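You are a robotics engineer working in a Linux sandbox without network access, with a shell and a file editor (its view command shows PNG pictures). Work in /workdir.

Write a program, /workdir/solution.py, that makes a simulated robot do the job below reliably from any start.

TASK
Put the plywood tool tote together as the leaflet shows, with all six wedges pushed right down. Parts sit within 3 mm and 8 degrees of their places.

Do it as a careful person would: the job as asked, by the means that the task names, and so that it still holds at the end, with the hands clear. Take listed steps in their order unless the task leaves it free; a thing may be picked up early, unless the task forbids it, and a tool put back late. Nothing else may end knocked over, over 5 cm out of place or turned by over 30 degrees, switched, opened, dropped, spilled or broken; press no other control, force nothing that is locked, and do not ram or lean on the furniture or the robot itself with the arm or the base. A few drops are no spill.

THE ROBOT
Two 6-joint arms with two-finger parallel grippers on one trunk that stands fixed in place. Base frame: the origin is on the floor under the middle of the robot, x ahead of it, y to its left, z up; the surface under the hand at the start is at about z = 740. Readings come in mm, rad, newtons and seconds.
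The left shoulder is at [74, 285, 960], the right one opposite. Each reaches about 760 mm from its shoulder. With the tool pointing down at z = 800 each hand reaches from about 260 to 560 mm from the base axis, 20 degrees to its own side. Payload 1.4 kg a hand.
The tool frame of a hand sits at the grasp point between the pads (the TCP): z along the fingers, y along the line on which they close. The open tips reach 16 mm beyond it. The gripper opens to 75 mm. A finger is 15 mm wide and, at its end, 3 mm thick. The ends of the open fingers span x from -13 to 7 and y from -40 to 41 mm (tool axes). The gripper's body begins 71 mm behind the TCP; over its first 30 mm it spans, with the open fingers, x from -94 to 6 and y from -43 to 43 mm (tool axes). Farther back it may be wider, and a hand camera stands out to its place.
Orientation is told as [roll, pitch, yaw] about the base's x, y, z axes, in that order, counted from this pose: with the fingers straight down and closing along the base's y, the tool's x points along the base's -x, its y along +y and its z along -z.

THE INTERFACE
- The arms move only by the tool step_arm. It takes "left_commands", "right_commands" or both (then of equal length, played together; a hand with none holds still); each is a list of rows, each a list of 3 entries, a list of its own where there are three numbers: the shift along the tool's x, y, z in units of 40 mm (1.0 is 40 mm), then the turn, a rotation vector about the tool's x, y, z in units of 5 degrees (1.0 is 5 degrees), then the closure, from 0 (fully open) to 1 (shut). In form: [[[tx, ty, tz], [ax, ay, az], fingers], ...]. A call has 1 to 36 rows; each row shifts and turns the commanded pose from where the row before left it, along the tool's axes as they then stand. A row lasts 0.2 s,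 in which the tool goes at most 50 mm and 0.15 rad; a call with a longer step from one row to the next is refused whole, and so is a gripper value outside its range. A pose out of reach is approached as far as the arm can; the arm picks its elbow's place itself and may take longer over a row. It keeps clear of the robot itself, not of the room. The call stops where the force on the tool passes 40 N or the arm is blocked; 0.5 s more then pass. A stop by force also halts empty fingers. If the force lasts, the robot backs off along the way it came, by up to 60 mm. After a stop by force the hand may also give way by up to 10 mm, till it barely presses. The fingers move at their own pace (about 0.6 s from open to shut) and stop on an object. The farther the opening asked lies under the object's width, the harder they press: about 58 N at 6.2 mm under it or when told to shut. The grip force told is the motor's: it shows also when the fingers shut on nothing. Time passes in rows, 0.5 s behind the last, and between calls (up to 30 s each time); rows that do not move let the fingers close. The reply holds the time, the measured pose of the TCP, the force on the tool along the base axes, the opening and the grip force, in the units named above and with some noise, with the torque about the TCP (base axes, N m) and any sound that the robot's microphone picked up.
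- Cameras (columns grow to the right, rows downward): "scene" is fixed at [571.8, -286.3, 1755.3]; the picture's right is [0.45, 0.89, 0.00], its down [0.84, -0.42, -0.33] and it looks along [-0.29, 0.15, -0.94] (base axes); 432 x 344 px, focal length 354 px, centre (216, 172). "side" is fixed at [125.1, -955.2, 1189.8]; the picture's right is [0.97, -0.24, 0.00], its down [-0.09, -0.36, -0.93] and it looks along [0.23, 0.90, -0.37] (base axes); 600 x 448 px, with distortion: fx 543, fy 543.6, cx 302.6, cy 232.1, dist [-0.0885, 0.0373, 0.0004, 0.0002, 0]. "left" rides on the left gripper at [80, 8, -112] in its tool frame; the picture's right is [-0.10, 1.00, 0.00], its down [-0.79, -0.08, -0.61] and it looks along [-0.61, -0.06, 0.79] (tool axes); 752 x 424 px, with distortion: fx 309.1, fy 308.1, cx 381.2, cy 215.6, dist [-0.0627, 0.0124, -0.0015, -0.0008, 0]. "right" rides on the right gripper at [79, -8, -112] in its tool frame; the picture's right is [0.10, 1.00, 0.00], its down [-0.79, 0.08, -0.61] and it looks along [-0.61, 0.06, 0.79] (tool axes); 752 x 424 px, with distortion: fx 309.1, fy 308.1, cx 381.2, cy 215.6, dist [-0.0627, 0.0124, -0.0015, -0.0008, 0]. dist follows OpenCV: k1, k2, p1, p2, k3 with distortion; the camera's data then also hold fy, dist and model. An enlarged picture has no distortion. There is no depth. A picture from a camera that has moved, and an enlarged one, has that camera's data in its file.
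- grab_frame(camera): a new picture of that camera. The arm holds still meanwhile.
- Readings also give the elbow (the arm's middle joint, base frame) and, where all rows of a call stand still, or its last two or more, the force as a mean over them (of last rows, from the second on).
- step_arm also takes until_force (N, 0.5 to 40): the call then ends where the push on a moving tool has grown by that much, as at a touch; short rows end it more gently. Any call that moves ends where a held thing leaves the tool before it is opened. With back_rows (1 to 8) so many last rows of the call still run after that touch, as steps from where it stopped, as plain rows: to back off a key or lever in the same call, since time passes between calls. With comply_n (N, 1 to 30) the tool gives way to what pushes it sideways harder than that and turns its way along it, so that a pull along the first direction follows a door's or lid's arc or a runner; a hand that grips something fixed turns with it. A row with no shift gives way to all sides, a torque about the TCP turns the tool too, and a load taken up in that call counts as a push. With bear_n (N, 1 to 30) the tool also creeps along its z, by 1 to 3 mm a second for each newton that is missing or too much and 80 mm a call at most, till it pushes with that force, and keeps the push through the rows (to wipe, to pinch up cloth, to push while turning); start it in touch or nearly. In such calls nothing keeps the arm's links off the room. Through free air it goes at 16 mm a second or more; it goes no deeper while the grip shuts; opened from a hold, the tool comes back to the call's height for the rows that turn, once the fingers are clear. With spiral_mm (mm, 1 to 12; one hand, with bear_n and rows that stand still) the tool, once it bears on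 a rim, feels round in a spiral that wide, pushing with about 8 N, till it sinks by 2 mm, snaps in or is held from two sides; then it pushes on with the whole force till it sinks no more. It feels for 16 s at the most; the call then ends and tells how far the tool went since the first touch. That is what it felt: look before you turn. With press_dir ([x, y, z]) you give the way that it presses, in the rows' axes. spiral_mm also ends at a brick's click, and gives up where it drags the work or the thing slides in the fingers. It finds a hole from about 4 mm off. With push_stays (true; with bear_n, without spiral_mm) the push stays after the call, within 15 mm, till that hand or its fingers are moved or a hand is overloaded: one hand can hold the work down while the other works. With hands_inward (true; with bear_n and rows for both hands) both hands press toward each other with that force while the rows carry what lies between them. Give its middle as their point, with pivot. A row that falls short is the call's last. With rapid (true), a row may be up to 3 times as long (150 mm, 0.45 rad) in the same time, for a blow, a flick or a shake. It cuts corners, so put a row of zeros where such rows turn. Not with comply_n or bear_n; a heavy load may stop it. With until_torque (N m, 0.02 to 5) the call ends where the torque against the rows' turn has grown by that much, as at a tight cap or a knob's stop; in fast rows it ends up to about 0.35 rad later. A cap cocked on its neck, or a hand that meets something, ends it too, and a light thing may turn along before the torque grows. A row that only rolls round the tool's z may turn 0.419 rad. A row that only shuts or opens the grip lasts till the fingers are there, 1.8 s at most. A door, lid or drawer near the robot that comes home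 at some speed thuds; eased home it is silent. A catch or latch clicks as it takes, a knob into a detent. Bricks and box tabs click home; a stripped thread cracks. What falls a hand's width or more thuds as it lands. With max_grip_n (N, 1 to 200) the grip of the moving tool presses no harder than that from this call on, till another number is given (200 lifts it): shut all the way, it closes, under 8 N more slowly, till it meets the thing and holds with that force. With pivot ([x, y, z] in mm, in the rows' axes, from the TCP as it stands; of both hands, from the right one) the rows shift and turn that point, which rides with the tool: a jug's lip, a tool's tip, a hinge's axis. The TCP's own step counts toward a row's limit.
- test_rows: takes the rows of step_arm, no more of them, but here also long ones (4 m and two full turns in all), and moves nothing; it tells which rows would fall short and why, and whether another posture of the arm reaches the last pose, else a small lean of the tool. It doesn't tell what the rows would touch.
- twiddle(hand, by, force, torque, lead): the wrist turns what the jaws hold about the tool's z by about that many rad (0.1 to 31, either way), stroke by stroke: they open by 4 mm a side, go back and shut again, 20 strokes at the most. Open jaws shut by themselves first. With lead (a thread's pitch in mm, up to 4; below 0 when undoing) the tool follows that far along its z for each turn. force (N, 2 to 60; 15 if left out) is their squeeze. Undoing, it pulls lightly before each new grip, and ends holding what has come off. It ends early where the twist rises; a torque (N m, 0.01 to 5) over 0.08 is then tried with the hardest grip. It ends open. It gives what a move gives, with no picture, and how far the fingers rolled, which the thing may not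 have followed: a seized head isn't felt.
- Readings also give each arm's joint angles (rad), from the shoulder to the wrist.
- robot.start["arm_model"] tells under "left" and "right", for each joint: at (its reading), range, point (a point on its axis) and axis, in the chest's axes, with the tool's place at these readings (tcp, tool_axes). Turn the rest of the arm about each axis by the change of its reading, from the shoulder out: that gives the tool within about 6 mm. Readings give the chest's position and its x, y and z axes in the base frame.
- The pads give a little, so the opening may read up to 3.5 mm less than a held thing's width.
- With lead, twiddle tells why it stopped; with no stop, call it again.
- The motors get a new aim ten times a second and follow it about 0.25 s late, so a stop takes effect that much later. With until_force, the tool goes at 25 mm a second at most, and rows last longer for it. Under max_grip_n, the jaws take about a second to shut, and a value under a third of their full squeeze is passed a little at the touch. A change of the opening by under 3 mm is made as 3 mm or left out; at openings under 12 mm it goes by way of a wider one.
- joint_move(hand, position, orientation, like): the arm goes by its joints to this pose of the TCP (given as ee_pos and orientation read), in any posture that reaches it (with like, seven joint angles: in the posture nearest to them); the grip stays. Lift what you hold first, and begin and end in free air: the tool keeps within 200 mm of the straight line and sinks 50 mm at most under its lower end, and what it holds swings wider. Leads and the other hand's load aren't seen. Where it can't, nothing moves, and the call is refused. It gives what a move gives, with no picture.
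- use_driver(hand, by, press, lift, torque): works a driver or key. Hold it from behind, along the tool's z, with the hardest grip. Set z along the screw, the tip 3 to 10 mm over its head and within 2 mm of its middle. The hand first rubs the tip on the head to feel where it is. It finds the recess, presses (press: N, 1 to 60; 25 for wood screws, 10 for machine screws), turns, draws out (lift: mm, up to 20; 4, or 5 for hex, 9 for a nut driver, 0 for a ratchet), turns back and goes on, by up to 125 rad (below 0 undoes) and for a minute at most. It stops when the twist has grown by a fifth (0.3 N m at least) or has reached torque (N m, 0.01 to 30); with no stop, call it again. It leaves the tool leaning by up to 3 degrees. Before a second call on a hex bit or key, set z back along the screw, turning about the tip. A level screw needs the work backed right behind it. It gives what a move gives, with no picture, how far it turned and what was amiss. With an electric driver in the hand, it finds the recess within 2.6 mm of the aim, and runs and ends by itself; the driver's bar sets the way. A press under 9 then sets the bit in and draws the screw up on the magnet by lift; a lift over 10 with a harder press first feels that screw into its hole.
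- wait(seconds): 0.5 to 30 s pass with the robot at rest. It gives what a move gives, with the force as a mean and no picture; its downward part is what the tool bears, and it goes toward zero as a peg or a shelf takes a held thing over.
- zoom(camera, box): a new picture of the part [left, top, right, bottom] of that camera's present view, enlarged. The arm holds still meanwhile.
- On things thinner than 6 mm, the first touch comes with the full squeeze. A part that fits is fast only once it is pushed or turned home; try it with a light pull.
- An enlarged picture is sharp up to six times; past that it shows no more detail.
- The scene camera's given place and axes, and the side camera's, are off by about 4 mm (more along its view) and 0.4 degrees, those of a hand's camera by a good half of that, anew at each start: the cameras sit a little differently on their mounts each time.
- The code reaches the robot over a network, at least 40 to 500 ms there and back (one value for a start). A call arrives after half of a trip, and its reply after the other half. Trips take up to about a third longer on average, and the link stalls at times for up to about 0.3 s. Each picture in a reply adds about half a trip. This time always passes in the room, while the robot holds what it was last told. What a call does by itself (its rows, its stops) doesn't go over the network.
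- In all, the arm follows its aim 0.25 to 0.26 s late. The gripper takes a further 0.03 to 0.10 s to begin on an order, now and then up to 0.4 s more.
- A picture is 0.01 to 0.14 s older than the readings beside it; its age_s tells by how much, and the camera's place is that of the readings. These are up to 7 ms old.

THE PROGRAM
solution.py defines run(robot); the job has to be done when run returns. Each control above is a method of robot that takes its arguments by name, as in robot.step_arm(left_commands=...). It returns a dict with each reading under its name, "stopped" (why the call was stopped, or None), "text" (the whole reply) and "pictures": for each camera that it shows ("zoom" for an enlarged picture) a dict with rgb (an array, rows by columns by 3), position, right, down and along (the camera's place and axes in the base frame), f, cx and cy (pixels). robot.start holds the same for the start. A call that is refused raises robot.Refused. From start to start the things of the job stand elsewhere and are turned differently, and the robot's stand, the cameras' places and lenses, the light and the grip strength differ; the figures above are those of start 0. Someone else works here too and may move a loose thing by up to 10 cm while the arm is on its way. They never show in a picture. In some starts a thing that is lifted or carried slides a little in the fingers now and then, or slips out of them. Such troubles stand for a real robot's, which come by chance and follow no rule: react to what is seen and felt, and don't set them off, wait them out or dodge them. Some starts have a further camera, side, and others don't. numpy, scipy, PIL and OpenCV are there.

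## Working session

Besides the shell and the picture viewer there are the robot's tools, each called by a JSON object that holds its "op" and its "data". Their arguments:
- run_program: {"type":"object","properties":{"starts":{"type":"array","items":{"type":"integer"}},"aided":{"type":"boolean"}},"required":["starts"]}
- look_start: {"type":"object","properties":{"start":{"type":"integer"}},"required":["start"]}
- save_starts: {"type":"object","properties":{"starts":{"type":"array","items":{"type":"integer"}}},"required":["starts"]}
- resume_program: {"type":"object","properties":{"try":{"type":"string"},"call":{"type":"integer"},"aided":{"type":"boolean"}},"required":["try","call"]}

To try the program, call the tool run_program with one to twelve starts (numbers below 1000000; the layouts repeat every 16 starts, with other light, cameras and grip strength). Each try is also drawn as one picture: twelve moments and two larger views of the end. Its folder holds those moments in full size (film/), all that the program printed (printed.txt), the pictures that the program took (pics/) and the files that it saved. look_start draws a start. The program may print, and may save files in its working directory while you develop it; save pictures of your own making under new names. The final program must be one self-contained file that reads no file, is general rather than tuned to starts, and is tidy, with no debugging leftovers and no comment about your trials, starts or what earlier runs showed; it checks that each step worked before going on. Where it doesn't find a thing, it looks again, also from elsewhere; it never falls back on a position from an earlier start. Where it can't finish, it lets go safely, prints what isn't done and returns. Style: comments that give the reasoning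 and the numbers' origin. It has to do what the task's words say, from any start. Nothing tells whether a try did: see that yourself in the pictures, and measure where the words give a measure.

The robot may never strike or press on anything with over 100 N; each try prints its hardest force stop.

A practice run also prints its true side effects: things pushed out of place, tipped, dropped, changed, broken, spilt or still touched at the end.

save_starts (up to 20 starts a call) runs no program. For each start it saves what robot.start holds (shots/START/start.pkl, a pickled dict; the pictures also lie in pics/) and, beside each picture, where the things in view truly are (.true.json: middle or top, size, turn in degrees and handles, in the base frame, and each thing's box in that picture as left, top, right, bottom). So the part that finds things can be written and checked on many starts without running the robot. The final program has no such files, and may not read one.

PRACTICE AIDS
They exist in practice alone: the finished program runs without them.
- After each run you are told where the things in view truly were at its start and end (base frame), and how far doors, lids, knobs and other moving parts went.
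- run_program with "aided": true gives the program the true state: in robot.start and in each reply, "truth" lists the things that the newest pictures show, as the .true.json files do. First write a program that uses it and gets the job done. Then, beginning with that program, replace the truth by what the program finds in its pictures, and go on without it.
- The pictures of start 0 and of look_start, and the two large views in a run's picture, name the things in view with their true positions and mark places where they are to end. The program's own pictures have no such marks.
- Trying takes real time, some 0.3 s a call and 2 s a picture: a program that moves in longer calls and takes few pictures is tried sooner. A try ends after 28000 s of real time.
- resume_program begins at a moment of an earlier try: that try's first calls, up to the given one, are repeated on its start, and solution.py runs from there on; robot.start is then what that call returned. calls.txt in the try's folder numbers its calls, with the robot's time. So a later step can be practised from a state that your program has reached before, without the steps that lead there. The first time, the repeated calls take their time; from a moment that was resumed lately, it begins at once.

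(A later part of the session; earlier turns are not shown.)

```bash
cd /workdir; cat src/e_arm.py src/f_find.py
```

```text
# ---------------------------------------------------------------------------
# The robot's own shape, in tool axes, measured in pictures of it
# ---------------------------------------------------------------------------

FINGERTIP = 16.0        # beyond the TCP
# Sections of a finger: z, x of the flat side, x of the web's edge, inner and outer y.
FINGER_CUTS = np.array([(16, 5.1, -6.6, 0, 3.1), (-11, 5.5, -30.9, 1, 7.9), (-50, 6.4, -62.6, 3, 23.2)])


def finger_shape(sign):
    rings = [box(web, flat, sign * inner, sign * outer, z, z) for z, flat, web, inner, outer in FINGER_CUTS]
    base = box(-96, 7, sign * 3, sign * 24, -66, -50)
    shape = Shape([np.vstack(rings[:2]), np.vstack(rings[1:]), base], 3)
    # Only the long edges near the tip are sharp enough to be fitted.
    e = shape.edge
    shape.edge = e[(np.abs(e[:, 5]) > 0.3) & (e[:, 2] > np.where(e[:, 0] > 0, -50, -30))]
    return shape


def finger_points():
    """Points on both faces of the finger on the +y side, 8 mm apart at most so that no ply slips between."""
    back = np.array([-16, -9, -2, 4, 11, 20, 30, 41, 48, 53, 63])
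    webs = np.array([-7, -13, -19, -25, -32, -40, -50, -63, -78, -96, -96])
    points = []
    for z, web in zip(-back, webs):
        flat, inner, outer = (np.interp(-z, -FINGER_CUTS[:, 0], FINGER_CUTS[:, i]) for i in (1, 3, 4))
        points += [(x, y, z) for x in np.linspace(web, flat, int((flat - web) / 8) + 2) for y in (inner, outer)]
    return np.array(points)


FINGERS = [finger_shape(1), finger_shape(-1)]
FINGER_POINTS = finger_points()
PALM = Shape([box(-96, 8, -45, 45, -88, -63), box(-73, -15, -27, 27, -195, -88)])
STALK = Shape([box(-15, 72, -10, 10, -126, -116), box(71, 102, -19, 19, -137, -105)])
# Rails, motor, stalk and camera as balls: x, y, z, radius.
PALM_BALLS = np.array([(x, y, -76, 13) for x in np.linspace(-85, -4, 6) for y in np.linspace(-33, 33, 5)] +
                      [(-44, 0, z, 31) for z in (-105, -130, -155, -180)] + [(-84, 0, -95, 16)] +
                      [(x, 0, -121, 11) for x in (-5, 15, 35, 55)] + [(87, y, -121, 18) for y in (-8, 8)])


def hand_balls(opening, count):
    """Centres (count, m, 3) and radii (m) of a hand's balls in tool axes; the fingers' are points."""
    finger = FINGER_POINTS + np.broadcast_to(opening, count)[:, None, None] * Y / 2
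    centres = np.concatenate([finger, finger * (1, -1, 1), np.tile(PALM_BALLS[:, :3], (count, 1, 1))], 1)
    return centres, np.r_[np.zeros(2 * len(FINGER_POINTS)), PALM_BALLS[:, 3]]


# Upper arm, forearm and wrist, each with x along it from its first joint and y along that joint's axis.
LINKS = [Shape([box(-45, 305, -42, 42, -38, 38)]), Shape([box(0, 285, -38, 38, -35, 50)]),
         Shape([box(0, 107, -34, 34, -30, 97)])]
# The beam that carries the arms, with their two mounts and the post of the head.
TRUNK = Shape([box(-80, 165, -432, 432, -165, -110), box(-80, -10, -35, 35, -110, 600),
               box(20, 100, 260, 340, -110, -30), box(20, 100, -340, -260, -110, -30)])


# ---------------------------------------------------------------------------
# An arm: where its hand truly is, and how it is moved
# ---------------------------------------------------------------------------

STIFFNESS = np.array([80, 80, 80, 10, 10, 10.0])        # N m/rad, from pressing on the table
# Shaking the aim by a little more than each joint's friction lag keeps the joints
# from sticking. The signs make neighbouring joints cancel at the TCP.
SHAKE = np.array([0.55, 1.5, -1.0, 1.2, -1.2, 1.1]) * DEG
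SHIFT_TURN = np.r_[1, 1, 1, DEG, DEG, DEG]
# The error between read and true pose: usual value and spread of each group of six
# numbers, from fitting the hand cameras' poses in many postures.
ERRORS = np.array([
    (np.r_[0, 0, 0, 0, -0.8, 0] * SHIFT_TURN, np.r_[5, 4, 2.5, 0.3, 0.4, 0.4] * SHIFT_TURN),    # the arm's foot
    (np.zeros(6), np.r_[0.5, 0.6, 0.8, 1.3, 2, 2.7] * DEG),                                     # joint zeros
    (np.r_[0.15, 0.04, 0.03, 0.4, 0.6, 0.35] * DEG, np.r_[0.1, 0.02, 0.02, 0.15, 0.25, 0.2] * DEG),     # give per N m
    (np.r_[0.14, 0, 0, 0.06, 0.04, 0.04] * DEG, np.r_[0.06, 0.01, 0.01, 0.03, 0.04, 0.04] * DEG),       # play
    (np.zeros(6), np.r_[0.7, 0.7, 1, 0.25, 0.25, 0.25] * SHIFT_TURN),                           # the hand on the wrist
    (np.zeros(6), np.r_[0.6, 0.6, 0.6, 0.13, 0.13, 0.13] * SHIFT_TURN)])                        # the rest, near here
HERE = slice(30, 36)


def holding_torques(q):
    """What the motors need to carry the arm (N m); the masses are estimates."""
    T, points, axes = forward(q, np.zeros(3))
    places = np.stack([points[..., 1:3, :].mean(-2), points[..., 2:4, :].mean(-2), points[..., 4, :],
                       T[..., :3, :] @ (-44, 0, -105, 1)], -2)
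    masses = np.array([1.2, 1.0, 0.5, 0.9]) * (np.array([1, 2, 3, 5]) >= np.arange(6)[:, None])
    moments = masses @ places - masses.sum(1)[:, None] * points
    return 9.81e-3 * (cross(moments, Z) * axes).sum(-1)


def link_frames(q, foot):
    """Frames of the three LINKS: (..., 3, 4, 4)."""
    _, points, axes = forward(q, foot)
    x = points[..., 2:5, :] - points[..., 1:4, :]
    x /= norm(x, axis=-1, keepdims=True)
    y = axes[..., 1:4, :]
    T = np.zeros(x.shape[:-1] + (4, 4))
    T[..., :3, :] = np.stack([x, y, cross(x, y), points[..., 1:4, :]], -1)
    T[..., 3, 3] = 1
    return T


def camera_pose(data):
    u, _, v = np.linalg.svd(np.array([data["right"], data["down"], data["along"]]).T)
    return pose(data["position"], u @ v)


def eased(count):
    """count steps from 0 to 1 that begin and end at half pace."""
    pace = np.ones(count)
    pace[[0, -1]] = 0.5
    return np.cumsum(pace) / pace.sum()


class Arm:
    def __init__(self, robot, side):
        start = robot.start
        self.robot, self.side, self.other = robot, side, None
        self.sign = 1 if side == "left" else -1
        self.foot = np.array(start["chest position"]) + np.array(start["arm_model"][side]["point"][0]) * (1, 1, 0)
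        self.error, self.doubt = ERRORS[:, 0].flatten(), np.diag(ERRORS[:, 1].flatten() ** 2)
        self.hand = Body(side + " hand", PALM, margin=2)
        self.camera = Body(side, None, inv(self.read_pose(start)) @ camera_pose(start["pictures"][side]), self.hand)
        self.fingers = [Body("finger", shape, parent=self.hand, margin=1) for shape in FINGERS]
        self.stalk = Body("stalk", STALK, parent=self.hand, margin=3)
        self.links = [Body("link", shape, margin=8) for shape in LINKS]
        self.bodies = [self.hand, self.stalk] + self.fingers + self.links
        self.q = self.aim = inverse(self.read_pose(start), self.foot)
        self.bias = np.zeros(6)     # what the aim has to lie beyond the angles wanted
        self.push = np.zeros(6)     # and what it lies farther still, to press on something
        self.opening, self.held = 75.0, None
        self.busy = False           # holding something down, or about to set a part in
        self.note(start)

    def read_pose(self, reply):
        R = Rotation.from_euler("xyz", reply[self.side + "_orientation"]).as_matrix()
        return pose(reply[self.side + "_ee_pos"], R @ TOOL_DOWN)

    def note(self, reply):
        """Takes in new readings. What pictures told about the error just here fades with the way gone."""
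        q = inverse(self.read_pose(reply), self.foot)
        gone = np.abs(q - self.q).max()
        if gone > 0.15 * DEG:
            kept = 0.85 * np.exp(-gone / (25 * DEG))
            self.error[HERE] *= kept
            self.doubt[HERE] *= kept
            self.doubt[:, HERE] *= kept
            self.doubt[HERE, HERE] += (1 - kept ** 2) * np.diag(ERRORS[5, 1] ** 2)
        self.q, self.gap = q, reply[self.side + "_finger_gap"]
        for finger, sign in zip(self.fingers, (1, -1)):
            finger.local = pose(Y * sign * self.gap / 2)
        self.show(q, self.aim - q)

    def show(self, q, strain=0):
        """Puts the arm's bodies where they are at these readings."""
        self.hand.T = self.true_pose(q, strain)
        for link, T in zip(self.links, link_frames(q + self.error[6:12], self.foot)):
            link.T = T

    def _model(self, q, strain):
        base, zeros, give, play, wrist, here = self.error.reshape(6, 6)
        torque = STIFFNESS * strain + holding_torques(q)
        slack = np.tanh(torque / (STIFFNESS * 0.25 * DEG))      # play is taken up within a quarter degree of strain
        q = q + zeros - give * torque - play * slack
        T = twisted(np.eye(4), base, self.foot) @ forward(q, self.foot)[0] @ pose(wrist[:3], rot(wrist[3:]))
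        T[..., :3, :3] = rot(here[3:]) @ T[..., :3, :3]
        T[..., :3, 3] += here[:3]
        return T, q, torque, slack

    def true_pose(self, q, strain=0):
        return self._model(q, strain)[0]

    def _slopes(self):
        """How the hand's twist depends on the error's numbers."""
        T, q, torque, slack = self._model(self.q, self.aim - self.q)
        J = jacobian(q, self.foot)
        return np.hstack([loose(1, 1 / DEG, None, self.foot - T[:3, 3]), J, -J * torque, -J * slack,
                          loose(1, 1 / DEG, T), np.eye(6)])

    def looseness(self):
        H = self._slopes()
        return np.linalg.cholesky(H @ self.doubt @ H.T)

    def learn(self, basis, z, spread):
        """A Kalman step: a fit has found the hand at basis @ z from where it was thought to be."""
        gain = self.doubt @ self._slopes().T @ np.linalg.inv(basis).T
        self.error = self.error + gain @ z
        self.doubt = self.doubt - gain @ (np.eye(6) - spread) @ gain.T
        self.show(self.q, self.aim - self.q)

    def reach(self, T, rounds=1):
        """The readings at which the hand truly is at the poses T; NaN where it is too far."""
        wanted = inverse(T, self.foot)
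        q = wanted - self.error[6:12]
        for _ in range(rounds):
            q = q + wanted - inverse(self.true_pose(q, self.bias), self.foot)
        return q

    def angles(self, T):
        q = self.reach(T, 3)
        if not spare(q) > -3 * DEG:
            raise Trouble(f"the {self.side} hand can't reach {T[:3, 3].round()}")
        return q

    def run(self, path):
        """Plays aims, one a row. Returns why it was stopped, or None."""
        poses = [forward(self.aim, self.foot)[0]]
        for a, b in zip([self.aim] + list(path), path):
            step = difference(forward(b, self.foot)[0], poses[-1])
            count = int(max(norm(step[:3]) / 45, norm(step[3:]) / 0.135)) + 1     # a tenth under a row's limits
            poses += list(forward(a + np.outer(np.arange(1, count + 1) / count, b - a), self.foot)[0])
        steps = [inv(a) @ b for a, b in zip(poses, poses[1:])]
        rows = [[(s[:3, 3] / 40).tolist(), (rotvec(s) / (5 * DEG)).tolist(), 1 - self.opening / 75] for s in steps]
        for first in range(0, len(rows), 36):
            reply = self.robot.step_arm(**{self.side + "_commands": rows[first:first + 36]})
            self.aim = inverse(poses[min(first + 36, len(rows))], self.foot)
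            self.note(reply)
            self.other.note(reply)
            if reply["stopped"]:
                self.reset_aim(self.read_pose(reply))
                return reply["stopped"]
        return None

    def reset_aim(self, T):
        """After a stop the aim is unknown; a move by the joints to where the hand is sets it anew."""
        self.aim = inverse(T, self.foot)
        try:
            orientation = Rotation.from_matrix(T[:3, :3] @ TOOL_DOWN).as_euler("xyz")
            self.note(self.robot.joint_move(hand=self.side, position=T[:3, 3].tolist(), orientation=orientation.tolist()))
        except self.robot.Refused:
            pass

    def follow(self, corners):
        """Moves by the joints through the corners."""
        corners = np.array([self.q] + list(corners))
        fine = np.vstack([corners[:1]] + [np.linspace(a, b, 9)[1:] for a, b in zip(corners, corners[1:])])
        poses = forward(fine, self.foot)[0]
        steps = np.array([difference(b, a) for a, b in zip(poses, poses[1:])])
        rows = np.r_[0, np.cumsum(np.maximum(norm(steps[:, :3], axis=1) / 40, norm(steps[:, 3:], axis=1) / 0.125))]
        self.bias = self.bias * np.exp(-rows[-1] / 15)
        at = eased(int(rows[-1]) + 2) * rows[-1]
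        return self.run(np.stack([np.interp(at, rows, column) for column in fine.T], 1) + self.bias)

    def line(self, T, pace=20.0, shake=0.0, calm=0, force=np.zeros(3), point=None):
        """Moves straight to the true pose T at pace mm a row, shaking the aim by a share of SHAKE;
        calm more rows let the shaking die down there. It then presses at the point with force (N)."""
        start = self.hand.T
        way = difference(T, start)
        count = int(max(norm(way[:3]), 300 * norm(way[3:])) / pace) + 1
        path = [self.angles(twisted(start, way * share)) for share in eased(count)]
        path = np.array(path + path[-1:] * (calm + bool(shake)))
        wrench = np.r_[force, cross(FINGERTIP * T[:3, 2] if point is None else point - T[:3, 3], force)]
        push = jacobian(path[-1], self.foot).T @ wrench / 1000 / STIFFNESS
        swings = np.r_[np.full(count, shake), np.linspace(shake, 0.2 * shake, calm), [0] * bool(shake)]
        swings *= (-1) ** np.arange(len(path))
        rising = np.minimum(np.arange(1, len(path) + 1) / min(max(count, 4), len(path)), 1)
        pushes, self.push = self.push + np.outer(rising, push - self.push), push
        return self.run(path + self.bias + np.outer(swings, SHAKE) + pushes)

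    def settle(self, T, miss, tries=3):
        """Comes to rest at T, again and again till miss() is under 1."""
        for _ in range(tries):
            stopped = self.line(T, 10, 1.0, 6)
            if stopped:
                return stopped
            if miss() < 1:
                break
            if norm(self.hand.T[:3, 3] - T[:3, 3]) > 12:        # twice what friction and load explain
                return "the hand has met something"
            # What is left is part load and part chance, so only a share of it goes into the bias.
            self.bias = np.clip(self.bias + 0.7 * (self.angles(T) - self.q), -1.5 * DEG, 1.5 * DEG)
        return None

    def relax(self):
        """Takes the strain out, so that nothing springs when the fingers open."""
        self.push = np.zeros(6)
        return self.run([(self.aim + self.q) / 2, self.q + self.bias])

    def set_opening(self, opening):
        self.opening = opening
        return self.run([self.aim])

    def balls(self, q, opening, load=True):
        """The arm at angles q (n, 6) as balls: centres (n, m, 3) and radii (m)."""
        T, q = self._model(np.atleast_2d(q), 0)[:2]
        local, radii = hand_balls(opening, len(q))
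        if load and self.held:
            outline = apply(self.held.local, self.held.shape.outline)
            local = np.concatenate([local, np.tile(outline, (len(q), 1, 1))], 1)
            radii = np.r_[radii, np.zeros(len(outline))]
        _, joints, axes = forward(q, self.foot + self.error[:3])
        along = np.linspace(0.2, 1, 5)[:, None]
        links = [joints[:, None, 1] + (0.5 + along / 2) * (joints[:, None, 2] - joints[:, None, 1]),
                 joints[:, None, 2] + along * (joints[:, None, 3] - joints[:, None, 2]),
                 joints[:, None, 4] + 62 * axes[:, None, 4]]
        return np.concatenate([carried(T, local)] + links, 1), np.r_[radii, np.full(11, 45.0)]


# ---------------------------------------------------------------------------
# Finding things whose place is not known
# ---------------------------------------------------------------------------

GRID = 3.0          # mm between the places tried
TURNS = 12          # directions into which edges are sorted


def edge_maps(picture, xs, ys, z):
    """How much each grid point of the level plane z looks like an edge, for each direction of its normal."""
    points = np.stack(list(np.meshgrid(xs, ys, indexing="ij")) + [np.full((len(xs), len(ys)), z)], -1)
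    pixels, depth = picture.project(points)
    shown = picture.within(pixels, depth, 3)
    cell = GRID * picture.f[0] / np.median(depth[shown]) if shown.any() else 1.0
    flat = picture.sample(cv2.GaussianBlur(picture.tones, (0, 0), max(0.3 * cell, 0.1)), pixels)
    gx, gy = np.gradient(flat, axis=(0, 1))
    xx, xy, yy = (gx * gx).sum(2), (gx * gy).sum(2), (gy * gy).sum(2)
    maps = []
    for angle in np.arange(TURNS) * np.pi / TURNS:
        c, s = np.cos(angle), np.sin(angle)
        across = c * c * xx + 2 * c * s * xy + s * s * yy
        like = (across / (across + 0.04 ** 2) * (across / (xx + yy + 1e-9)) ** 4 * shown).astype(np.float32)
        like = cv2.dilate(like, np.ones((3, 3), np.uint8))
        # An edge counts for less where there are many, as on the leaflet.
        maps.append(np.round(100 * (like - cv2.blur(like, (13, 13)))).astype(np.int16))
    return maps


def likely_places(picture, members, area, turn=2 * np.pi, keep=3):
    """The best poses on the table, within area (x0, x1, y0, y1), for shapes at poses relative to one another."""
    bodies = [Body("", shape, T) for shape, T in members]
    rows = []
    for body in bodies:
        T, e = body.T, body.shape.edge
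        e = np.hstack([apply(T, e[:, :3])] + [e[:, k:k + 3] @ T[:3, :3].T for k in (3, 6, 9)])
        rows.append(e[(np.abs(e[:, 5]) < 0.01) & (np.maximum(e[:, 8], e[:, 11]) > 0.4)])
    rows = np.vstack(rows)
    rows = rows[unhidden(3000 * Z, rows[:, :3], bodies)]
    levels, counts = np.unique(rows[:, 2].round(), return_counts=True)
    levels = levels[counts >= 0.04 * len(rows)]
    rows = rows[np.isin(rows[:, 2].round(), levels)]
    rows = rows[np.random.default_rng(0).permutation(len(rows))[:110]]
    rim = int(norm(rows[:, :2], axis=1).max() / GRID) + 2
    xs, ys = (np.arange(a - rim * GRID, b + rim * GRID, GRID) for a, b in (area[:2], area[2:]))
    maps = {z: edge_maps(picture, xs, ys, TABLE + z) for z in levels}
    nx, ny = len(xs) - 2 * rim, len(ys) - 2 * rim
    best, best_yaw = np.full((nx, ny), -10 ** 4, np.int16), np.zeros((nx, ny))
    for yaw in np.arange(0, turn, 2 * GRID / (rim * GRID)):
        R = rot(Z * yaw)
        cells = np.round(rows[:, :3] @ R[:2].T / GRID).astype(int) + rim
        bins = np.round((np.arctan2(rows[:, 4], rows[:, 3]) + yaw + np.pi / 2) / np.pi * TURNS).astype(int) % TURNS
        total = np.zeros((nx, ny), np.int16)
        for (i, j), k, z in zip(cells, bins, rows[:, 2].round()):
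            total += maps[z][k][i:i + nx, j:j + ny]
        best_yaw[total > best] = yaw
        best = np.maximum(best, total)
    places = []
    for _ in range(keep):
        i, j = np.unravel_index(best.argmax(), best.shape)
        places.append(flat_pose(xs[i + rim], ys[j + rim], TABLE, best_yaw[i, j]))
        best[max(i - 3, 0):i + 4, max(j - 3, 0):j + 4] = -10 ** 4
    return places


def redness(picture):
    """From -1 to 1: how far each pixel has the wedges' reddish brown rather than the table's tan."""
    r, g, b = cv2.split(np.log(cv2.GaussianBlur(picture.rgb.astype(np.float32), (0, 0), 1.0) + 6))
    # Light and shade move a colour along one line of these two ratios; the wedges lie 0.12 to 0.22 off it.
    off = (r - g) - 0.5 * (g - b)
    return np.clip((off - picture.camera.tan - 0.08) / 0.04, -1, 1)


def usual_tan(picture):
    r, g, b = cv2.split(np.log(cv2.GaussianBlur(picture.rgb.astype(np.float32), (0, 0), 1.0) + 6))
    return np.median(((r - g) - 0.5 * (g - b))[(r - g > 0.15) & (g - b > 0.15)])


def silhouette(picture, T, scale=1.0):
    """A wedge at T as a small mask, with the pixel of its upper left corner."""
    hulls = [picture.project(apply(T, solid))[0] * scale for solid in WEDGE.solids]
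    corner = np.vstack(hulls).min(0).astype(int)
    mask = np.zeros(np.minimum(np.vstack(hulls).max(0).astype(int) - corner + 2, 2000)[::-1], np.uint8)
    for hull in hulls:
        cv2.fillConvexPoly(mask, cv2.convexHull(((hull - corner) * 16).astype(np.int32)), 1, shift=4)
    return mask, corner


def covered(picture, poses):
    """Which pixels wedges at these poses cover."""
    mask = np.zeros(picture.size[::-1], np.uint8)
    for T in poses:
        for solid in WEDGE.solids:
            pixels, depth = picture.project(apply(T, solid))
            if depth.min() > 25:
                cv2.fillConvexPoly(mask, cv2.convexHull((pixels * 16).astype(np.int32)), 1, shift=4)
    return mask


def on_ray(picture, pixel, z):
    eye, ray = picture.camera.T[:3, 3], picture.rays([pixel])[0]
    return eye + ray * (z - eye[2]) / min(ray[2], -1e-3)


# A loose wedge stands on its tip or lies on a wide or a narrow face: the turn, and the height of its frame.
WEDGE_LIES = [(np.eye(3), SHANK), (rot(Y * np.pi / 2), 6.0), (rot(X * np.pi / 2), 8.0)]


def wedge_guesses(picture, evidence, pixel, level):
    """For each way to lie on the level, the two poses near the pixel that cover most of the evidence."""
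    scale = min(1.0, 1.5 * norm(on_ray(picture, pixel, level) - picture.camera.T[:3, 3]) / picture.f[0])
    reach = 70
    corner = (np.asarray(pixel) * scale).astype(int) - reach
    patch = cv2.warpAffine(cv2.GaussianBlur(evidence, (0, 0), 0.4 / scale),
                           np.array([[scale, 0, -corner[0]], [0, scale, -corner[1]]]), (2 * reach, 2 * reach))
    guesses = []
    for k, (R, height) in list(enumerate(WEDGE_LIES))[int(level > TABLE):]:     # one that fell there won't stand
        rated = []
        for yaw in np.arange(0, 360 if k else 180, 10) * DEG:
            mask, at = silhouette(picture, pose(on_ray(picture, pixel, level + height), rot(Z * yaw) @ R), scale)
            if max(mask.shape) < 2 * reach:
                _, gain, _, place = cv2.minMaxLoc(cv2.matchTemplate(patch, mask.astype(np.float32), cv2.TM_CCORR))
                origin = on_ray(picture, pixel + (corner + place - at) / scale, level + height)
                rated.append((gain, yaw, pose(origin, rot(Z * yaw) @ R)))
        rated.sort(key=lambda r: -r[0])
        others = [r for r in rated if abs(np.sin((r[1] - rated[0][1]) / (2 if k else 1))) > 0.4]
        guesses += [r[2] for r in rated[:1] + others[:1]]
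    return guesses


def leaflet_edge(picture, near, hiders):
    """The pose of the leaflet's lower edge: the line behind the point near where white paper begins."""
    rgb = cv2.blur(picture.rgb.astype(np.float32), (2, 2)) + 6
    paper = (np.log(rgb[..., 0] / rgb[..., 2]) < 0.3) * np.clip(rgb.min(2) / np.percentile(rgb.min(2), 97), 0, 1)
    along, back = np.meshgrid(np.arange(-520, 521, 8.0), np.arange(0, 330, 3.0))
    best = (0, None)
    for yaw in np.arange(-24, 25, 1.5) * DEG:
        frame = flat_pose(near[0], near[1], TABLE, yaw)
        points = apply(frame, np.stack([back, along, 0 * back], -1))
        pixels, depth = picture.project(points)
        seen = picture.within(pixels, depth) & unhidden(picture.camera.T[:3, 3], points.reshape(-1, 3), hiders).reshape(back.shape)
        white = picture.sample(paper.astype(np.float32), pixels) * seen
        # Paper behind the line and none before it, over the leaflet's 420 mm.
        step = cv2.filter2D(white, -1, np.outer([-1] * 6 + [0] + [1, 1, 1, 0.5, 0.3, 0.2], np.ones(53)), borderType=cv2.BORDER_CONSTANT)
        i, j = np.unravel_index(step.argmax(), step.shape)
        best = max(best, (step[i, j] / 212, frame @ pose((back[i, j], along[i, j], 0))), key=lambda b: b[0])
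    return best[1] if best[0] > 0.15 else None
```

```bash
cd /workdir; cat src/g_bench.py src/h_survey.py
```

```text
# ---------------------------------------------------------------------------
# The bench: what is known to be on it, looking at it, and moving over it
# ---------------------------------------------------------------------------

# What the joints' clearances leave a built-in part: mm along and degrees about its own axes.
PLAY = {END: ((0.5, 0.5, 0), (0.3, 0, 0.3)), SIDE: ((0.5, 0.6, 0.2), (0.7, 0, 0.3)), DIVIDER: ((0.6, 0.6, 0.2), (0.7, 0, 0.4)),
        BAR: ((1.0, 0.6, 0.4), (0, 0, 0.3)), WEDGE: ((0.4, 0.3, 0.3), (0, 0, 0))}


def clearance(centres, radii, bodies, most=30.0):
    """The room, up to most, between each ball (poses, balls) and the table or any of the bodies."""
    points, radii = centres.reshape(-1, 3), np.tile(radii, len(centres))
    room = np.minimum(points[:, 2] - TABLE - radii, most)
    low, high = points.min(0) - most - radii.max(), points.max(0) + most + radii.max()
    for body in bodies:
        T, shape = body.T, body.shape
        middle = apply(T, shape.middle)
        if norm(middle - np.clip(middle, low, high)) < shape.radius:
            local = apply(inv(T), points)
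            near = np.maximum(shape.low - local, local - shape.high).max(1) - radii < most
            if near.any():
                room[near] = np.minimum(room[near], shape.distance(local[near]) - radii[near])
    return room.reshape(centres.shape[:2])


def travel_time(a, b):
    """A rough measure, in rad, of the way between angles."""
    return (np.abs(a - b) * (1.5, 1.5, 1.2, 1, 1, 1)).max(-1)


class Bench:
    def __init__(self, robot):
        start = robot.start
        self.robot = robot
        self.arms = left, right = Arm(robot, "left"), Arm(robot, "right")
        left.other, right.other = right, left
        self.scene = Body("scene", None, camera_pose(start["pictures"]["scene"]))
        self.lenses = {name: lens_of(start["pictures"][name]) for name in ("scene", "left", "right")}
        self.trunk = Body("trunk", TRUNK, pose(start["chest position"]), margin=5)
        for camera in (self.scene, left.camera, right.camera):
            camera.tan = usual_tan(Picture(start["pictures"][camera.name], camera))
        self.things = []
        self.random = np.random.default_rng(0)

    # Looking

    def hiders(self):
        return self.things + [self.trunk] + self.arms[0].bodies + self.arms[1].bodies

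    def zoom_box(self, camera, points, margin):
        """The part of the camera's picture that holds the points with margin mm around them."""
        whole = Picture(self.lenses[camera.name], camera)
        pixels, depth = whole.project(np.atleast_2d(points))
        low, high = pixels.min(0), pixels.max(0)
        share = ((high - low + 2 * margin * whole.f / max(depth.min(), 50)) / whole.size).max()
        half = np.clip(share, 1 / 6, 1) * whole.size / 2        # a picture is sharp up to six times
        middle = np.clip((low + high) / 2, half, whole.size - half)
        return np.r_[middle - half, middle + half].round()

    def picture(self, camera, points=None, margin=30):
        if points is None:
            return Picture(self.robot.grab_frame(camera=camera.name)["pictures"][camera.name], camera)
        box = self.zoom_box(camera, points, margin).astype(int).tolist()
        return Picture(self.robot.zoom(camera=camera.name, box=box)["pictures"]["zoom"], camera)

    def imagined(self, camera, points=None, margin=30):
        lens = self.lenses[camera.name]
        if points is not None:
            box = self.zoom_box(camera, points, margin)
            times = lens["size"][0] / (box[2] - box[0])
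            lens = {"f": lens["f"] * times, "cx": (lens["cx"] - box[0]) * times, "cy": (lens["cy"] - box[1]) * times,
                    "size": lens["size"]}
        return Picture(lens, camera)

    def in_view(self, pictures):
        return [thing for thing in self.things if thing.shape is not LEAFLET and any(
            p.within(*p.project(apply(thing.T, thing.shape.outline))).sum() > 3 for p in pictures)]

    def freedoms(self, pictures, shown, free):
        """Besides the free bodies, the hands are loose, the tote's parts have their play, and
        the things on the table are a little loose even where nothing has moved them."""
        bases = {t: on_table(t.slack, t.slack / 2) for t in self.things if t.parent is None and any(s.rides_on(t) for s in shown)}
        bases.update({t: loose(*PLAY[t.shape], t.T) for t in shown if t.home is not None})
        bases.update({a.hand: a.looseness() for a in self.arms if a.held in shown or any(p.camera is a.camera for p in pictures)})
        return {**bases, **free}

    def fit(self, pictures, free=None, tries=2):
        """Puts the hands, the free bodies and all else in view where the pictures show them."""
        shown, free = self.in_view(pictures), free or {}
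        if not shown:
            raise Trouble("nothing known is in view")
        for part in shown:
            if part.home is not None and part not in free:
                part.local = part.home
        bases = self.freedoms(pictures, shown, free)
        fit = Fit(pictures, shown, self.hiders(), bases, tries)
        pushed = {root: self.pushed_to(fit, root) for root in bases if root in self.things and root.parent is None}
        if any(T is not None for T in pushed.values()):
            fit.undo()
            for root, T in pushed.items():
                root.T = root.T if T is None else T
            fit = Fit(pictures, shown, self.hiders(), bases, tries)
        for arm in self.arms:
            if arm.hand in bases:
                span = fit.spans[fit.free.index(arm.hand)]
                arm.learn(bases[arm.hand], fit.z[span], fit.spread[span, span])
        return fit

    def pushed_to(self, fit, root):
        """Where a thing is, if the fit found few of its edges and clearly more are found up to 30 mm away."""
        group = [thing for thing in fit.shown if thing.rides_on(root)]
        count, share = fit.seen(*group)
        if count < 25 or share > 0.7:
            return None
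        wider = Fit(fit.pictures, group, self.hiders(), {root: on_table(11, 25 if root.shape is WEDGE else 4)}, 4)
        T = root.T
        wider.undo()
        return T if wider.agrees(group, 25, max(share + 0.15, 0.62)) else None

    # Moving

    def obstacles(self, arm, but=(), other=True):
        bodies = [t for t in self.things if t is not arm.held and t not in but] + [self.trunk]
        return bodies + arm.other.bodies if other else [b for b in bodies if b is not arm.other.held]

    def room(self, arm, q, bodies, opening=None):
        """The least room round the arm and what it holds, at each of the angles q."""
        centres, radii = arm.balls(q, arm.opening if opening is None else opening)
        return clearance(centres, radii, bodies).min(1)

    def raised(self, arm, q, height):
        """Angles that have the hand so much higher, drawn in as far as that needs."""
        T = forward(q, arm.foot)[0]
        inward = unit((arm.foot - T[:3, 3]) * (1, 1, 0))
        tried = inverse(np.array([shifted(T, height * Z + back * inward) for back in range(0, 200, 20)]), arm.foot)
        good = spare(tried) > min(spare(q), 5 * DEG) - DEG
        return tried[good.argmax()] if good.any() else q

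    def route(self, arm, goal, bodies):
        """Corners of a way by the joints that keeps 20 mm clear, or gains room from where it begins
        and ends. The straight way is tried first, then ever higher ones, then detours."""
        def is_clear(corners):
            path = np.vstack([arm.q] + [np.linspace(a, b, int(travel_time(a, b) / (2.5 * DEG)) + 2)[1:]
                                        for a, b in zip([arm.q] + corners, corners)])
            gone = np.r_[0, np.cumsum(travel_time(path[1:], path[:-1]))]
            room = self.room(arm, path, bodies)
            return (room >= np.minimum(np.minimum(room[0] + 60 * gone, room[-1] + 60 * (gone[-1] - gone)), 20) - 1).all()

        if is_clear([goal]):
            return [goal]
        ways = [[self.raised(arm, arm.q, a), self.raised(arm, goal, b)]
                for a, b in itertools.product((0, 50, 110, 190), repeat=2)][1:]
        detours = [[a, np.clip((a + b) / 2 + self.random.normal(0, (0.35, 0.4, 0.3, 0.4, 0.4, 0.5)),
                               LOWEST + 0.1, HIGHEST - 0.1), b] for a, b in ways for _ in range(12)]
        for options in (ways, [d for d in detours if spare(d[1]) > 0]):
            for corners in sorted(options, key=lambda c: travel_time(np.array([arm.q] + c), np.array(c + [goal])).sum()):
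                if is_clear(corners + [goal]):
                    return corners + [goal]
        return None

    def travel(self, arm, goal, unseen=()):
        """Takes the arm to the angles, after sending the other away if that is in the way."""
        bodies = self.obstacles(arm) + list(unseen)
        corners = self.room(arm, goal, arm.other.bodies)[0] > 20 and self.route(arm, goal, bodies)
        if not corners and not arm.other.busy:
            self.park(arm.other)
            corners = self.route(arm, goal, bodies)
        if not corners:
            raise Trouble(f"the {arm.side} arm has no free way")
        stopped = arm.follow(corners)
        if stopped:
            raise Trouble(stopped)

    def park(self, arm, swing=15):
        """Draws the arm in with the fingers down, 280 mm over the table, swung so far to its own side."""
        goal = np.array([arm.sign * swing, -20, 105, 85, 0, 0]) * DEG
        if travel_time(arm.q, goal) > 4 * DEG:
            corners = self.route(arm, goal, self.obstacles(arm))
            if not corners:
                raise Trouble(f"the {arm.side} arm has no free way")
            arm.follow(corners)

    def viewpoints(self, arm, point, near, far, lowest):
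        """Angles at which the hand's camera has the point in the free part of its picture."""
        count = 6000
        low, high = (-np.pi, lowest * DEG, -np.pi, -20 * DEG, -22 * DEG), (np.pi, np.pi / 2, np.pi, 0, 22 * DEG)
        azimuth, height, spin, tip, pan = self.random.uniform(low, high, (count, 5)).T
        toward = Rotation.from_euler("ZYZ", np.c_[azimuth, np.pi / 2 + height, spin])
        T = np.tile(np.eye(4), (count, 1, 1))
        T[:, :3, :3] = (toward * Rotation.from_euler("XY", np.c_[tip, pan])).as_matrix()
        T[:, :3, 3] = point - toward.apply(Z) * self.random.uniform(near, far, (count, 1))
        q = arm.reach(T @ inv(arm.camera.local))
        return q[spare(q) > 10 * DEG]

    def best_of(self, arm, options, is_free, cost, count=30):
        """Of the first options that are free, taken by their nearness, the one whose cost
        is least while the arm is imagined there."""
        way = travel_time(options, arm.q)
        order = np.argsort(way + self.random.uniform(0, 1.5, len(way)))
        best, rated = (np.inf, None), 0
        for chunk in np.array_split(order[:1200], 40):
            for k in chunk[is_free(options[chunk])] if len(chunk) and rated < count else []:
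                arm.show(options[k])
                best = min(best, (cost() + 0.15 * way[k], k), key=lambda b: b[0])
                rated += 1
        arm.show(arm.q, arm.aim - arm.q)
        return None if best[1] is None else options[best[1]]

    def go_and_see(self, arm, points, near, far, lowest=45, unknown=0):
        """Brings the hand's camera to where it sees most of the points. Things not found yet may be so high."""
        def missed():
            view = self.imagined(arm.camera)
            seen = view.within(*view.project(points), 15) & unhidden(arm.camera.T[:3, 3], points, self.hiders())
            return 4 * (1 - seen.mean())

        if arm.opening < 75 and not arm.held:
            arm.set_opening(75)
        unseen = [Body("", Shape([box(150, 900, -700, 700, TABLE - 50, TABLE + unknown)]))] if unknown else []
        bodies = self.obstacles(arm, other=arm.other.busy) + unseen
        q = self.best_of(arm, self.viewpoints(arm, points.mean(0), near, far, lowest),
                         lambda qs: self.room(arm, qs, bodies) > 25, missed, 60)
        if q is None:
            raise Trouble(f"the {arm.side} camera can't get a view")
        self.travel(arm, q, unseen)
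        return self.picture(arm.camera)


# ---------------------------------------------------------------------------
# Taking stock of the bench
# ---------------------------------------------------------------------------

WORK_AREA = np.array([165, 760, -620, 620])     # what the arms can reach of the table
HOLDER_SLOTS = {END: 55.0, SIDE: 0.0, DIVIDER: -55.0}


def corners_of(bodies):
    return np.vstack([apply(b.T, b.shape.corners) for b in bodies])


def around(point, reach):
    """The part of the work area within reach of the point."""
    area = np.repeat(point[:2], 2) + reach * np.array([-1, 1, -1, 1])
    return np.clip(area, np.repeat(WORK_AREA[::2], 2), np.repeat(WORK_AREA[1::2], 2))


class Survey(Bench):
    def of(self, shape):
        return [thing for thing in self.things if thing.shape is shape]

    def overview(self):
        for arm in self.arms:
            if not arm.busy:
                self.park(arm, 105)
        return self.picture(self.scene)

    def hand_view(self, arm, points, near=260, unknown=0):
        """A picture of the points by the hand's camera, with the hand's pose put right by it."""
        picture = self.go_and_see(arm, points, near, near + 80, 50, unknown)
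        if self.in_view([picture]):
            self.fit([picture], tries=3)
        return picture

    def hand_views(self, area, unknown):
        """Pictures by the hands' cameras that together cover the area, from its middle outward."""
        spots = [np.linspace(a, b, 2 * int((b - a) / 300) + 3)[1::2] for a, b in (area[:2], area[2:])]
        middle = area.reshape(2, 2).mean(1)
        for x, y in sorted(itertools.product(*spots), key=lambda spot: norm(spot - middle)):
            points = np.array([(x + a, y + b, TABLE) for a in (-100, 0, 100) for b in (-100, 0, 100)])
            for arm in sorted(self.arms, key=lambda a: -a.sign * y):
                try:
                    if not arm.held:
                        yield self.hand_view(arm, points, 340, unknown)
                        break
                except Trouble:
                    pass

    def spot(self, picture, group, area, turn=2 * np.pi):
        """Looks for a group of bodies, the first of which carries the others, in the picture."""
        root, before = group[0], group[0].T
        lie = inv(flat_pose(*before[:2, 3], TABLE, heading(before)))
        members = [(body.shape, lie @ body.T) for body in group]
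        self.things += [body for body in group if body not in self.things]
        for place in likely_places(picture, members, area, turn, 4):
            root.T = place @ members[0][1]
            zoom = self.picture(picture.camera, corners_of(group), 40)
            if Fit([zoom], group, self.hiders(), {root: on_table(8, 3)}).agrees(group, 60, 0.55):
                self.fit([zoom], {root: on_table(2, 1)})
                return zoom
        root.T = before
        self.things = [thing for thing in self.things if thing not in group]
        return None

    def survey(self):
        for arm in self.arms:
            # The open fingers, always in view, show how the camera sits on the hand.
            picture = Picture(self.robot.start["pictures"][arm.side], arm.camera)
            Fit([picture], arm.fingers, arm.fingers, {arm.camera: loose(2.3, 0.23)})
        overview = self.overview()
        self.floor, self.block, self.rest = Body("floor", FLOOR), Body("block", BLOCK), Body("rest", REST)
        self.bar = Body("bar", BAR, pose(27 * Z), self.rest)
        wanted = [([self.floor], WORK_AREA, np.pi), ([self.block], WORK_AREA, np.pi), ([self.rest, self.bar], WORK_AREA, np.pi)]
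        for half in ((60, 620), (-620, -60)):
            holder = Body("holder", HOLDER)
            panels = [Body(name, shape, pose((0, y, 9)), holder)
                      for name, (shape, y) in zip(("end", "side", "divider"), HOLDER_SLOTS.items())]
            wanted.append(([holder] + panels, np.r_[WORK_AREA[:2], half], 2 * np.pi))
        for group, _, _ in wanted:
            group[0].T = pose(TABLE * Z)
        zooms = [zoom for zoom in (self.spot(overview, *want) for want in wanted) if zoom]
        if not zooms:
            raise Trouble("none of the parts is to be seen")
        roots = [thing for thing in self.things if thing.parent is None]
        self.fit(zooms, {self.scene: loose((4, 4, 6), 0.4), **{root: on_table(6, 1) for root in roots}})
        behind = max(thing.T[0, 3] for thing in roots if thing.shape is not HOLDER)
        edge = leaflet_edge(overview, (behind, np.mean([root.T[1, 3] for root in roots])), self.hiders())
        self.things += [Body("leaflet", LEAFLET, edge)] if edge is not None else []
        for group, area, turn in wanted:
            if group[0] not in self.things and not any(self.spot(p, group, area, turn) for p in self.hand_views(area, 165)):
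                raise Trouble(f"the {group[0].name} is not to be seen")
        if self.floor.T[1, 0] < 0:      # from here on the floor's x points to the robot's left
            self.floor.T = self.floor.T @ HALF_TURN
        stretch = np.array([(x, y, 20) for x in np.linspace(-200, 200, 9) for y in (-60, 0, 60)])
        stretch = apply(self.block.T, stretch)
        self.spot_wedges(self.picture(self.scene, stretch, 10))
        for arm in self.arms:
            self.spot_wedges(self.hand_view(arm, stretch[arm.sign * (stretch[:, 1] - stretch[:, 1].mean()) > -60], unknown=50))
        self.find_wedges(self.block.T[:3, 3])

    # Wedges

    def find_wedges(self, near):
        """Looks on, first round the point near, till all six wedges are known."""
        def views():
            yield self.overview()
            yield from self.hand_views(around(near, 140), 50)
            yield from self.hand_views(WORK_AREA, 50)

        pictures = views()
        while len(self.of(WEDGE)) < 6:
            picture = next(pictures, None)
            if picture is None:
                raise Trouble("a wedge is not to be found")
            self.spot_wedges(picture)

    def unexplained(self, picture):
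        """The picture's redness, but for the wedges that are known."""
        known = covered(picture, [wedge.T for wedge in self.of(WEDGE)])
        return redness(picture) * (1 - cv2.dilate(known, np.ones((5, 5), np.uint8)))

    def spot_wedges(self, picture):
        """Takes a close look at each red patch of the picture and adds the wedges that it finds."""
        tried = np.zeros(picture.size[::-1], np.uint8)
        eye, leaflets = picture.camera.T[:3, 3], self.of(LEAFLET)
        while len(self.of(WEDGE)) < 6:
            red = cv2.morphologyEx((self.unexplained(picture) > 0.3).astype(np.uint8), cv2.MORPH_OPEN, np.ones((2, 2)))
            patches = []
            for k, (*_, size) in enumerate((found := cv2.connectedComponentsWithStats(red * (1 - tried)))[2][1:], 1):
                point = on_ray(picture, found[3][k], TABLE + 25)
                area = size * (norm(point - eye) / picture.f[0]) ** 2       # a head's top has 192 square mm
                if (80 < area < 5000 and (np.abs(around(point, 0)[::2] - point[:2]) < 25).all()
                        and unhidden(eye, point[None], leaflets + [self.trunk])[0]):
                    patches.append((min(area, 300), k))
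            if not patches:
                return
            patch = (found[1] == max(patches)[1]).astype(np.uint8)
            pixel = cv2.minMaxLoc(cv2.distanceTransform(patch, cv2.DIST_L2, 3))[3]
            wedge = self.identify(picture.camera, on_ray(picture, pixel, TABLE + 25))
            tried |= cv2.circle(patch * (wedge is None), pixel, 2, 1, -1).astype(np.uint8)

    def identify(self, camera, point):
        """Adds the wedge that the camera sees toward the point, if a close picture shows clearly how it lies."""
        picture = self.picture(camera, point, 45)
        eye, pixel = camera.T[:3, 3], picture.project(point)[0]
        evidence = self.unexplained(picture)
        # Where something stands before the place, a lack of red says nothing.
        grid = np.mgrid[0:picture.size[1]:4, 0:picture.size[0]:4]
        rays = picture.rays(grid[::-1].reshape(2, -1).T)
        free = unhidden(eye, eye + rays / norm(rays, axis=1)[:, None] * norm(point - eye), self.hiders())
        free = cv2.resize(free.reshape(grid.shape[1:]).astype(np.float32), tuple(picture.size.tolist()))
        evidence = np.maximum(evidence, -free)
        hole = loose((0.8, 0.6, 0), (1.5, 1.5, 4), self.block.T)
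        guesses = [(T, self.block, hole) for T in self.free_holes()
                   if norm(cross(apply(T, 13 * Z) - eye, unit(point - eye))) < 45]
        for level in TABLE + np.array([0, 9, 28, DECK_Z]):
            if self.bears(on_ray(picture, pixel, level + 8), level, 25):
                guesses += [(T, None, on_table(1.5, 6)) for T in wedge_guesses(picture, evidence, pixel, level)
                            if self.bears(apply(T, 8 * Z), level, 2) and self.is_vacant(T)]
        best = (0, None)
        for T, parent, play in guesses:
            wedge = Body("wedge", WEDGE, T)
            fit = Fit([picture], [wedge], self.hiders() + [wedge], {wedge: play}, 1)
            mask = covered(picture, [wedge.T]) > 0
            gain = evidence[mask].sum() * (norm(point - eye) / picture.f[0]) ** 2
            clear = fit.agrees([wedge], 22, 0.5) and evidence[mask].sum() > 0.5 * np.abs(evidence[mask]).sum()
            # Being in a hole explains the same patch with fewer free numbers.
            rating = gain + 15 * fit.score + 100 * bool(parent)
            if rating > best[0]:
                wedge.ride_on(parent)
                best = (rating, wedge if clear and gain > 120 else None)
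        if best[1]:
            self.things.append(best[1])
        return best[1]

    def free_holes(self):
        holes = [self.block.T @ pose((x, 0, 28)) for x in BLOCK_HOLES]
        return [T for T in holes if all(norm(wedge.T[:3, 3] - T[:3, 3]) > 10 for wedge in self.of(WEDGE))]

    def bears(self, point, level, reach):
        """Whether there is a surface at that level within reach of the point."""
        under = np.array([(*point[:2], level - 2)]) + reach * np.array([(0, 0, 0), X, -X, Y, -Y])
        return level == TABLE or any(((t.shape.distance(apply(inv(t.T), under)) < 0) &
                                      (t.shape.distance(apply(inv(t.T), under + 4 * Z)) > 0)).any() for t in self.things)

    def is_vacant(self, T):
        return clearance(apply(shifted(T, 3 * Z), WEDGE.outline)[None], np.zeros(len(WEDGE.outline)), self.things).min() > -3
```

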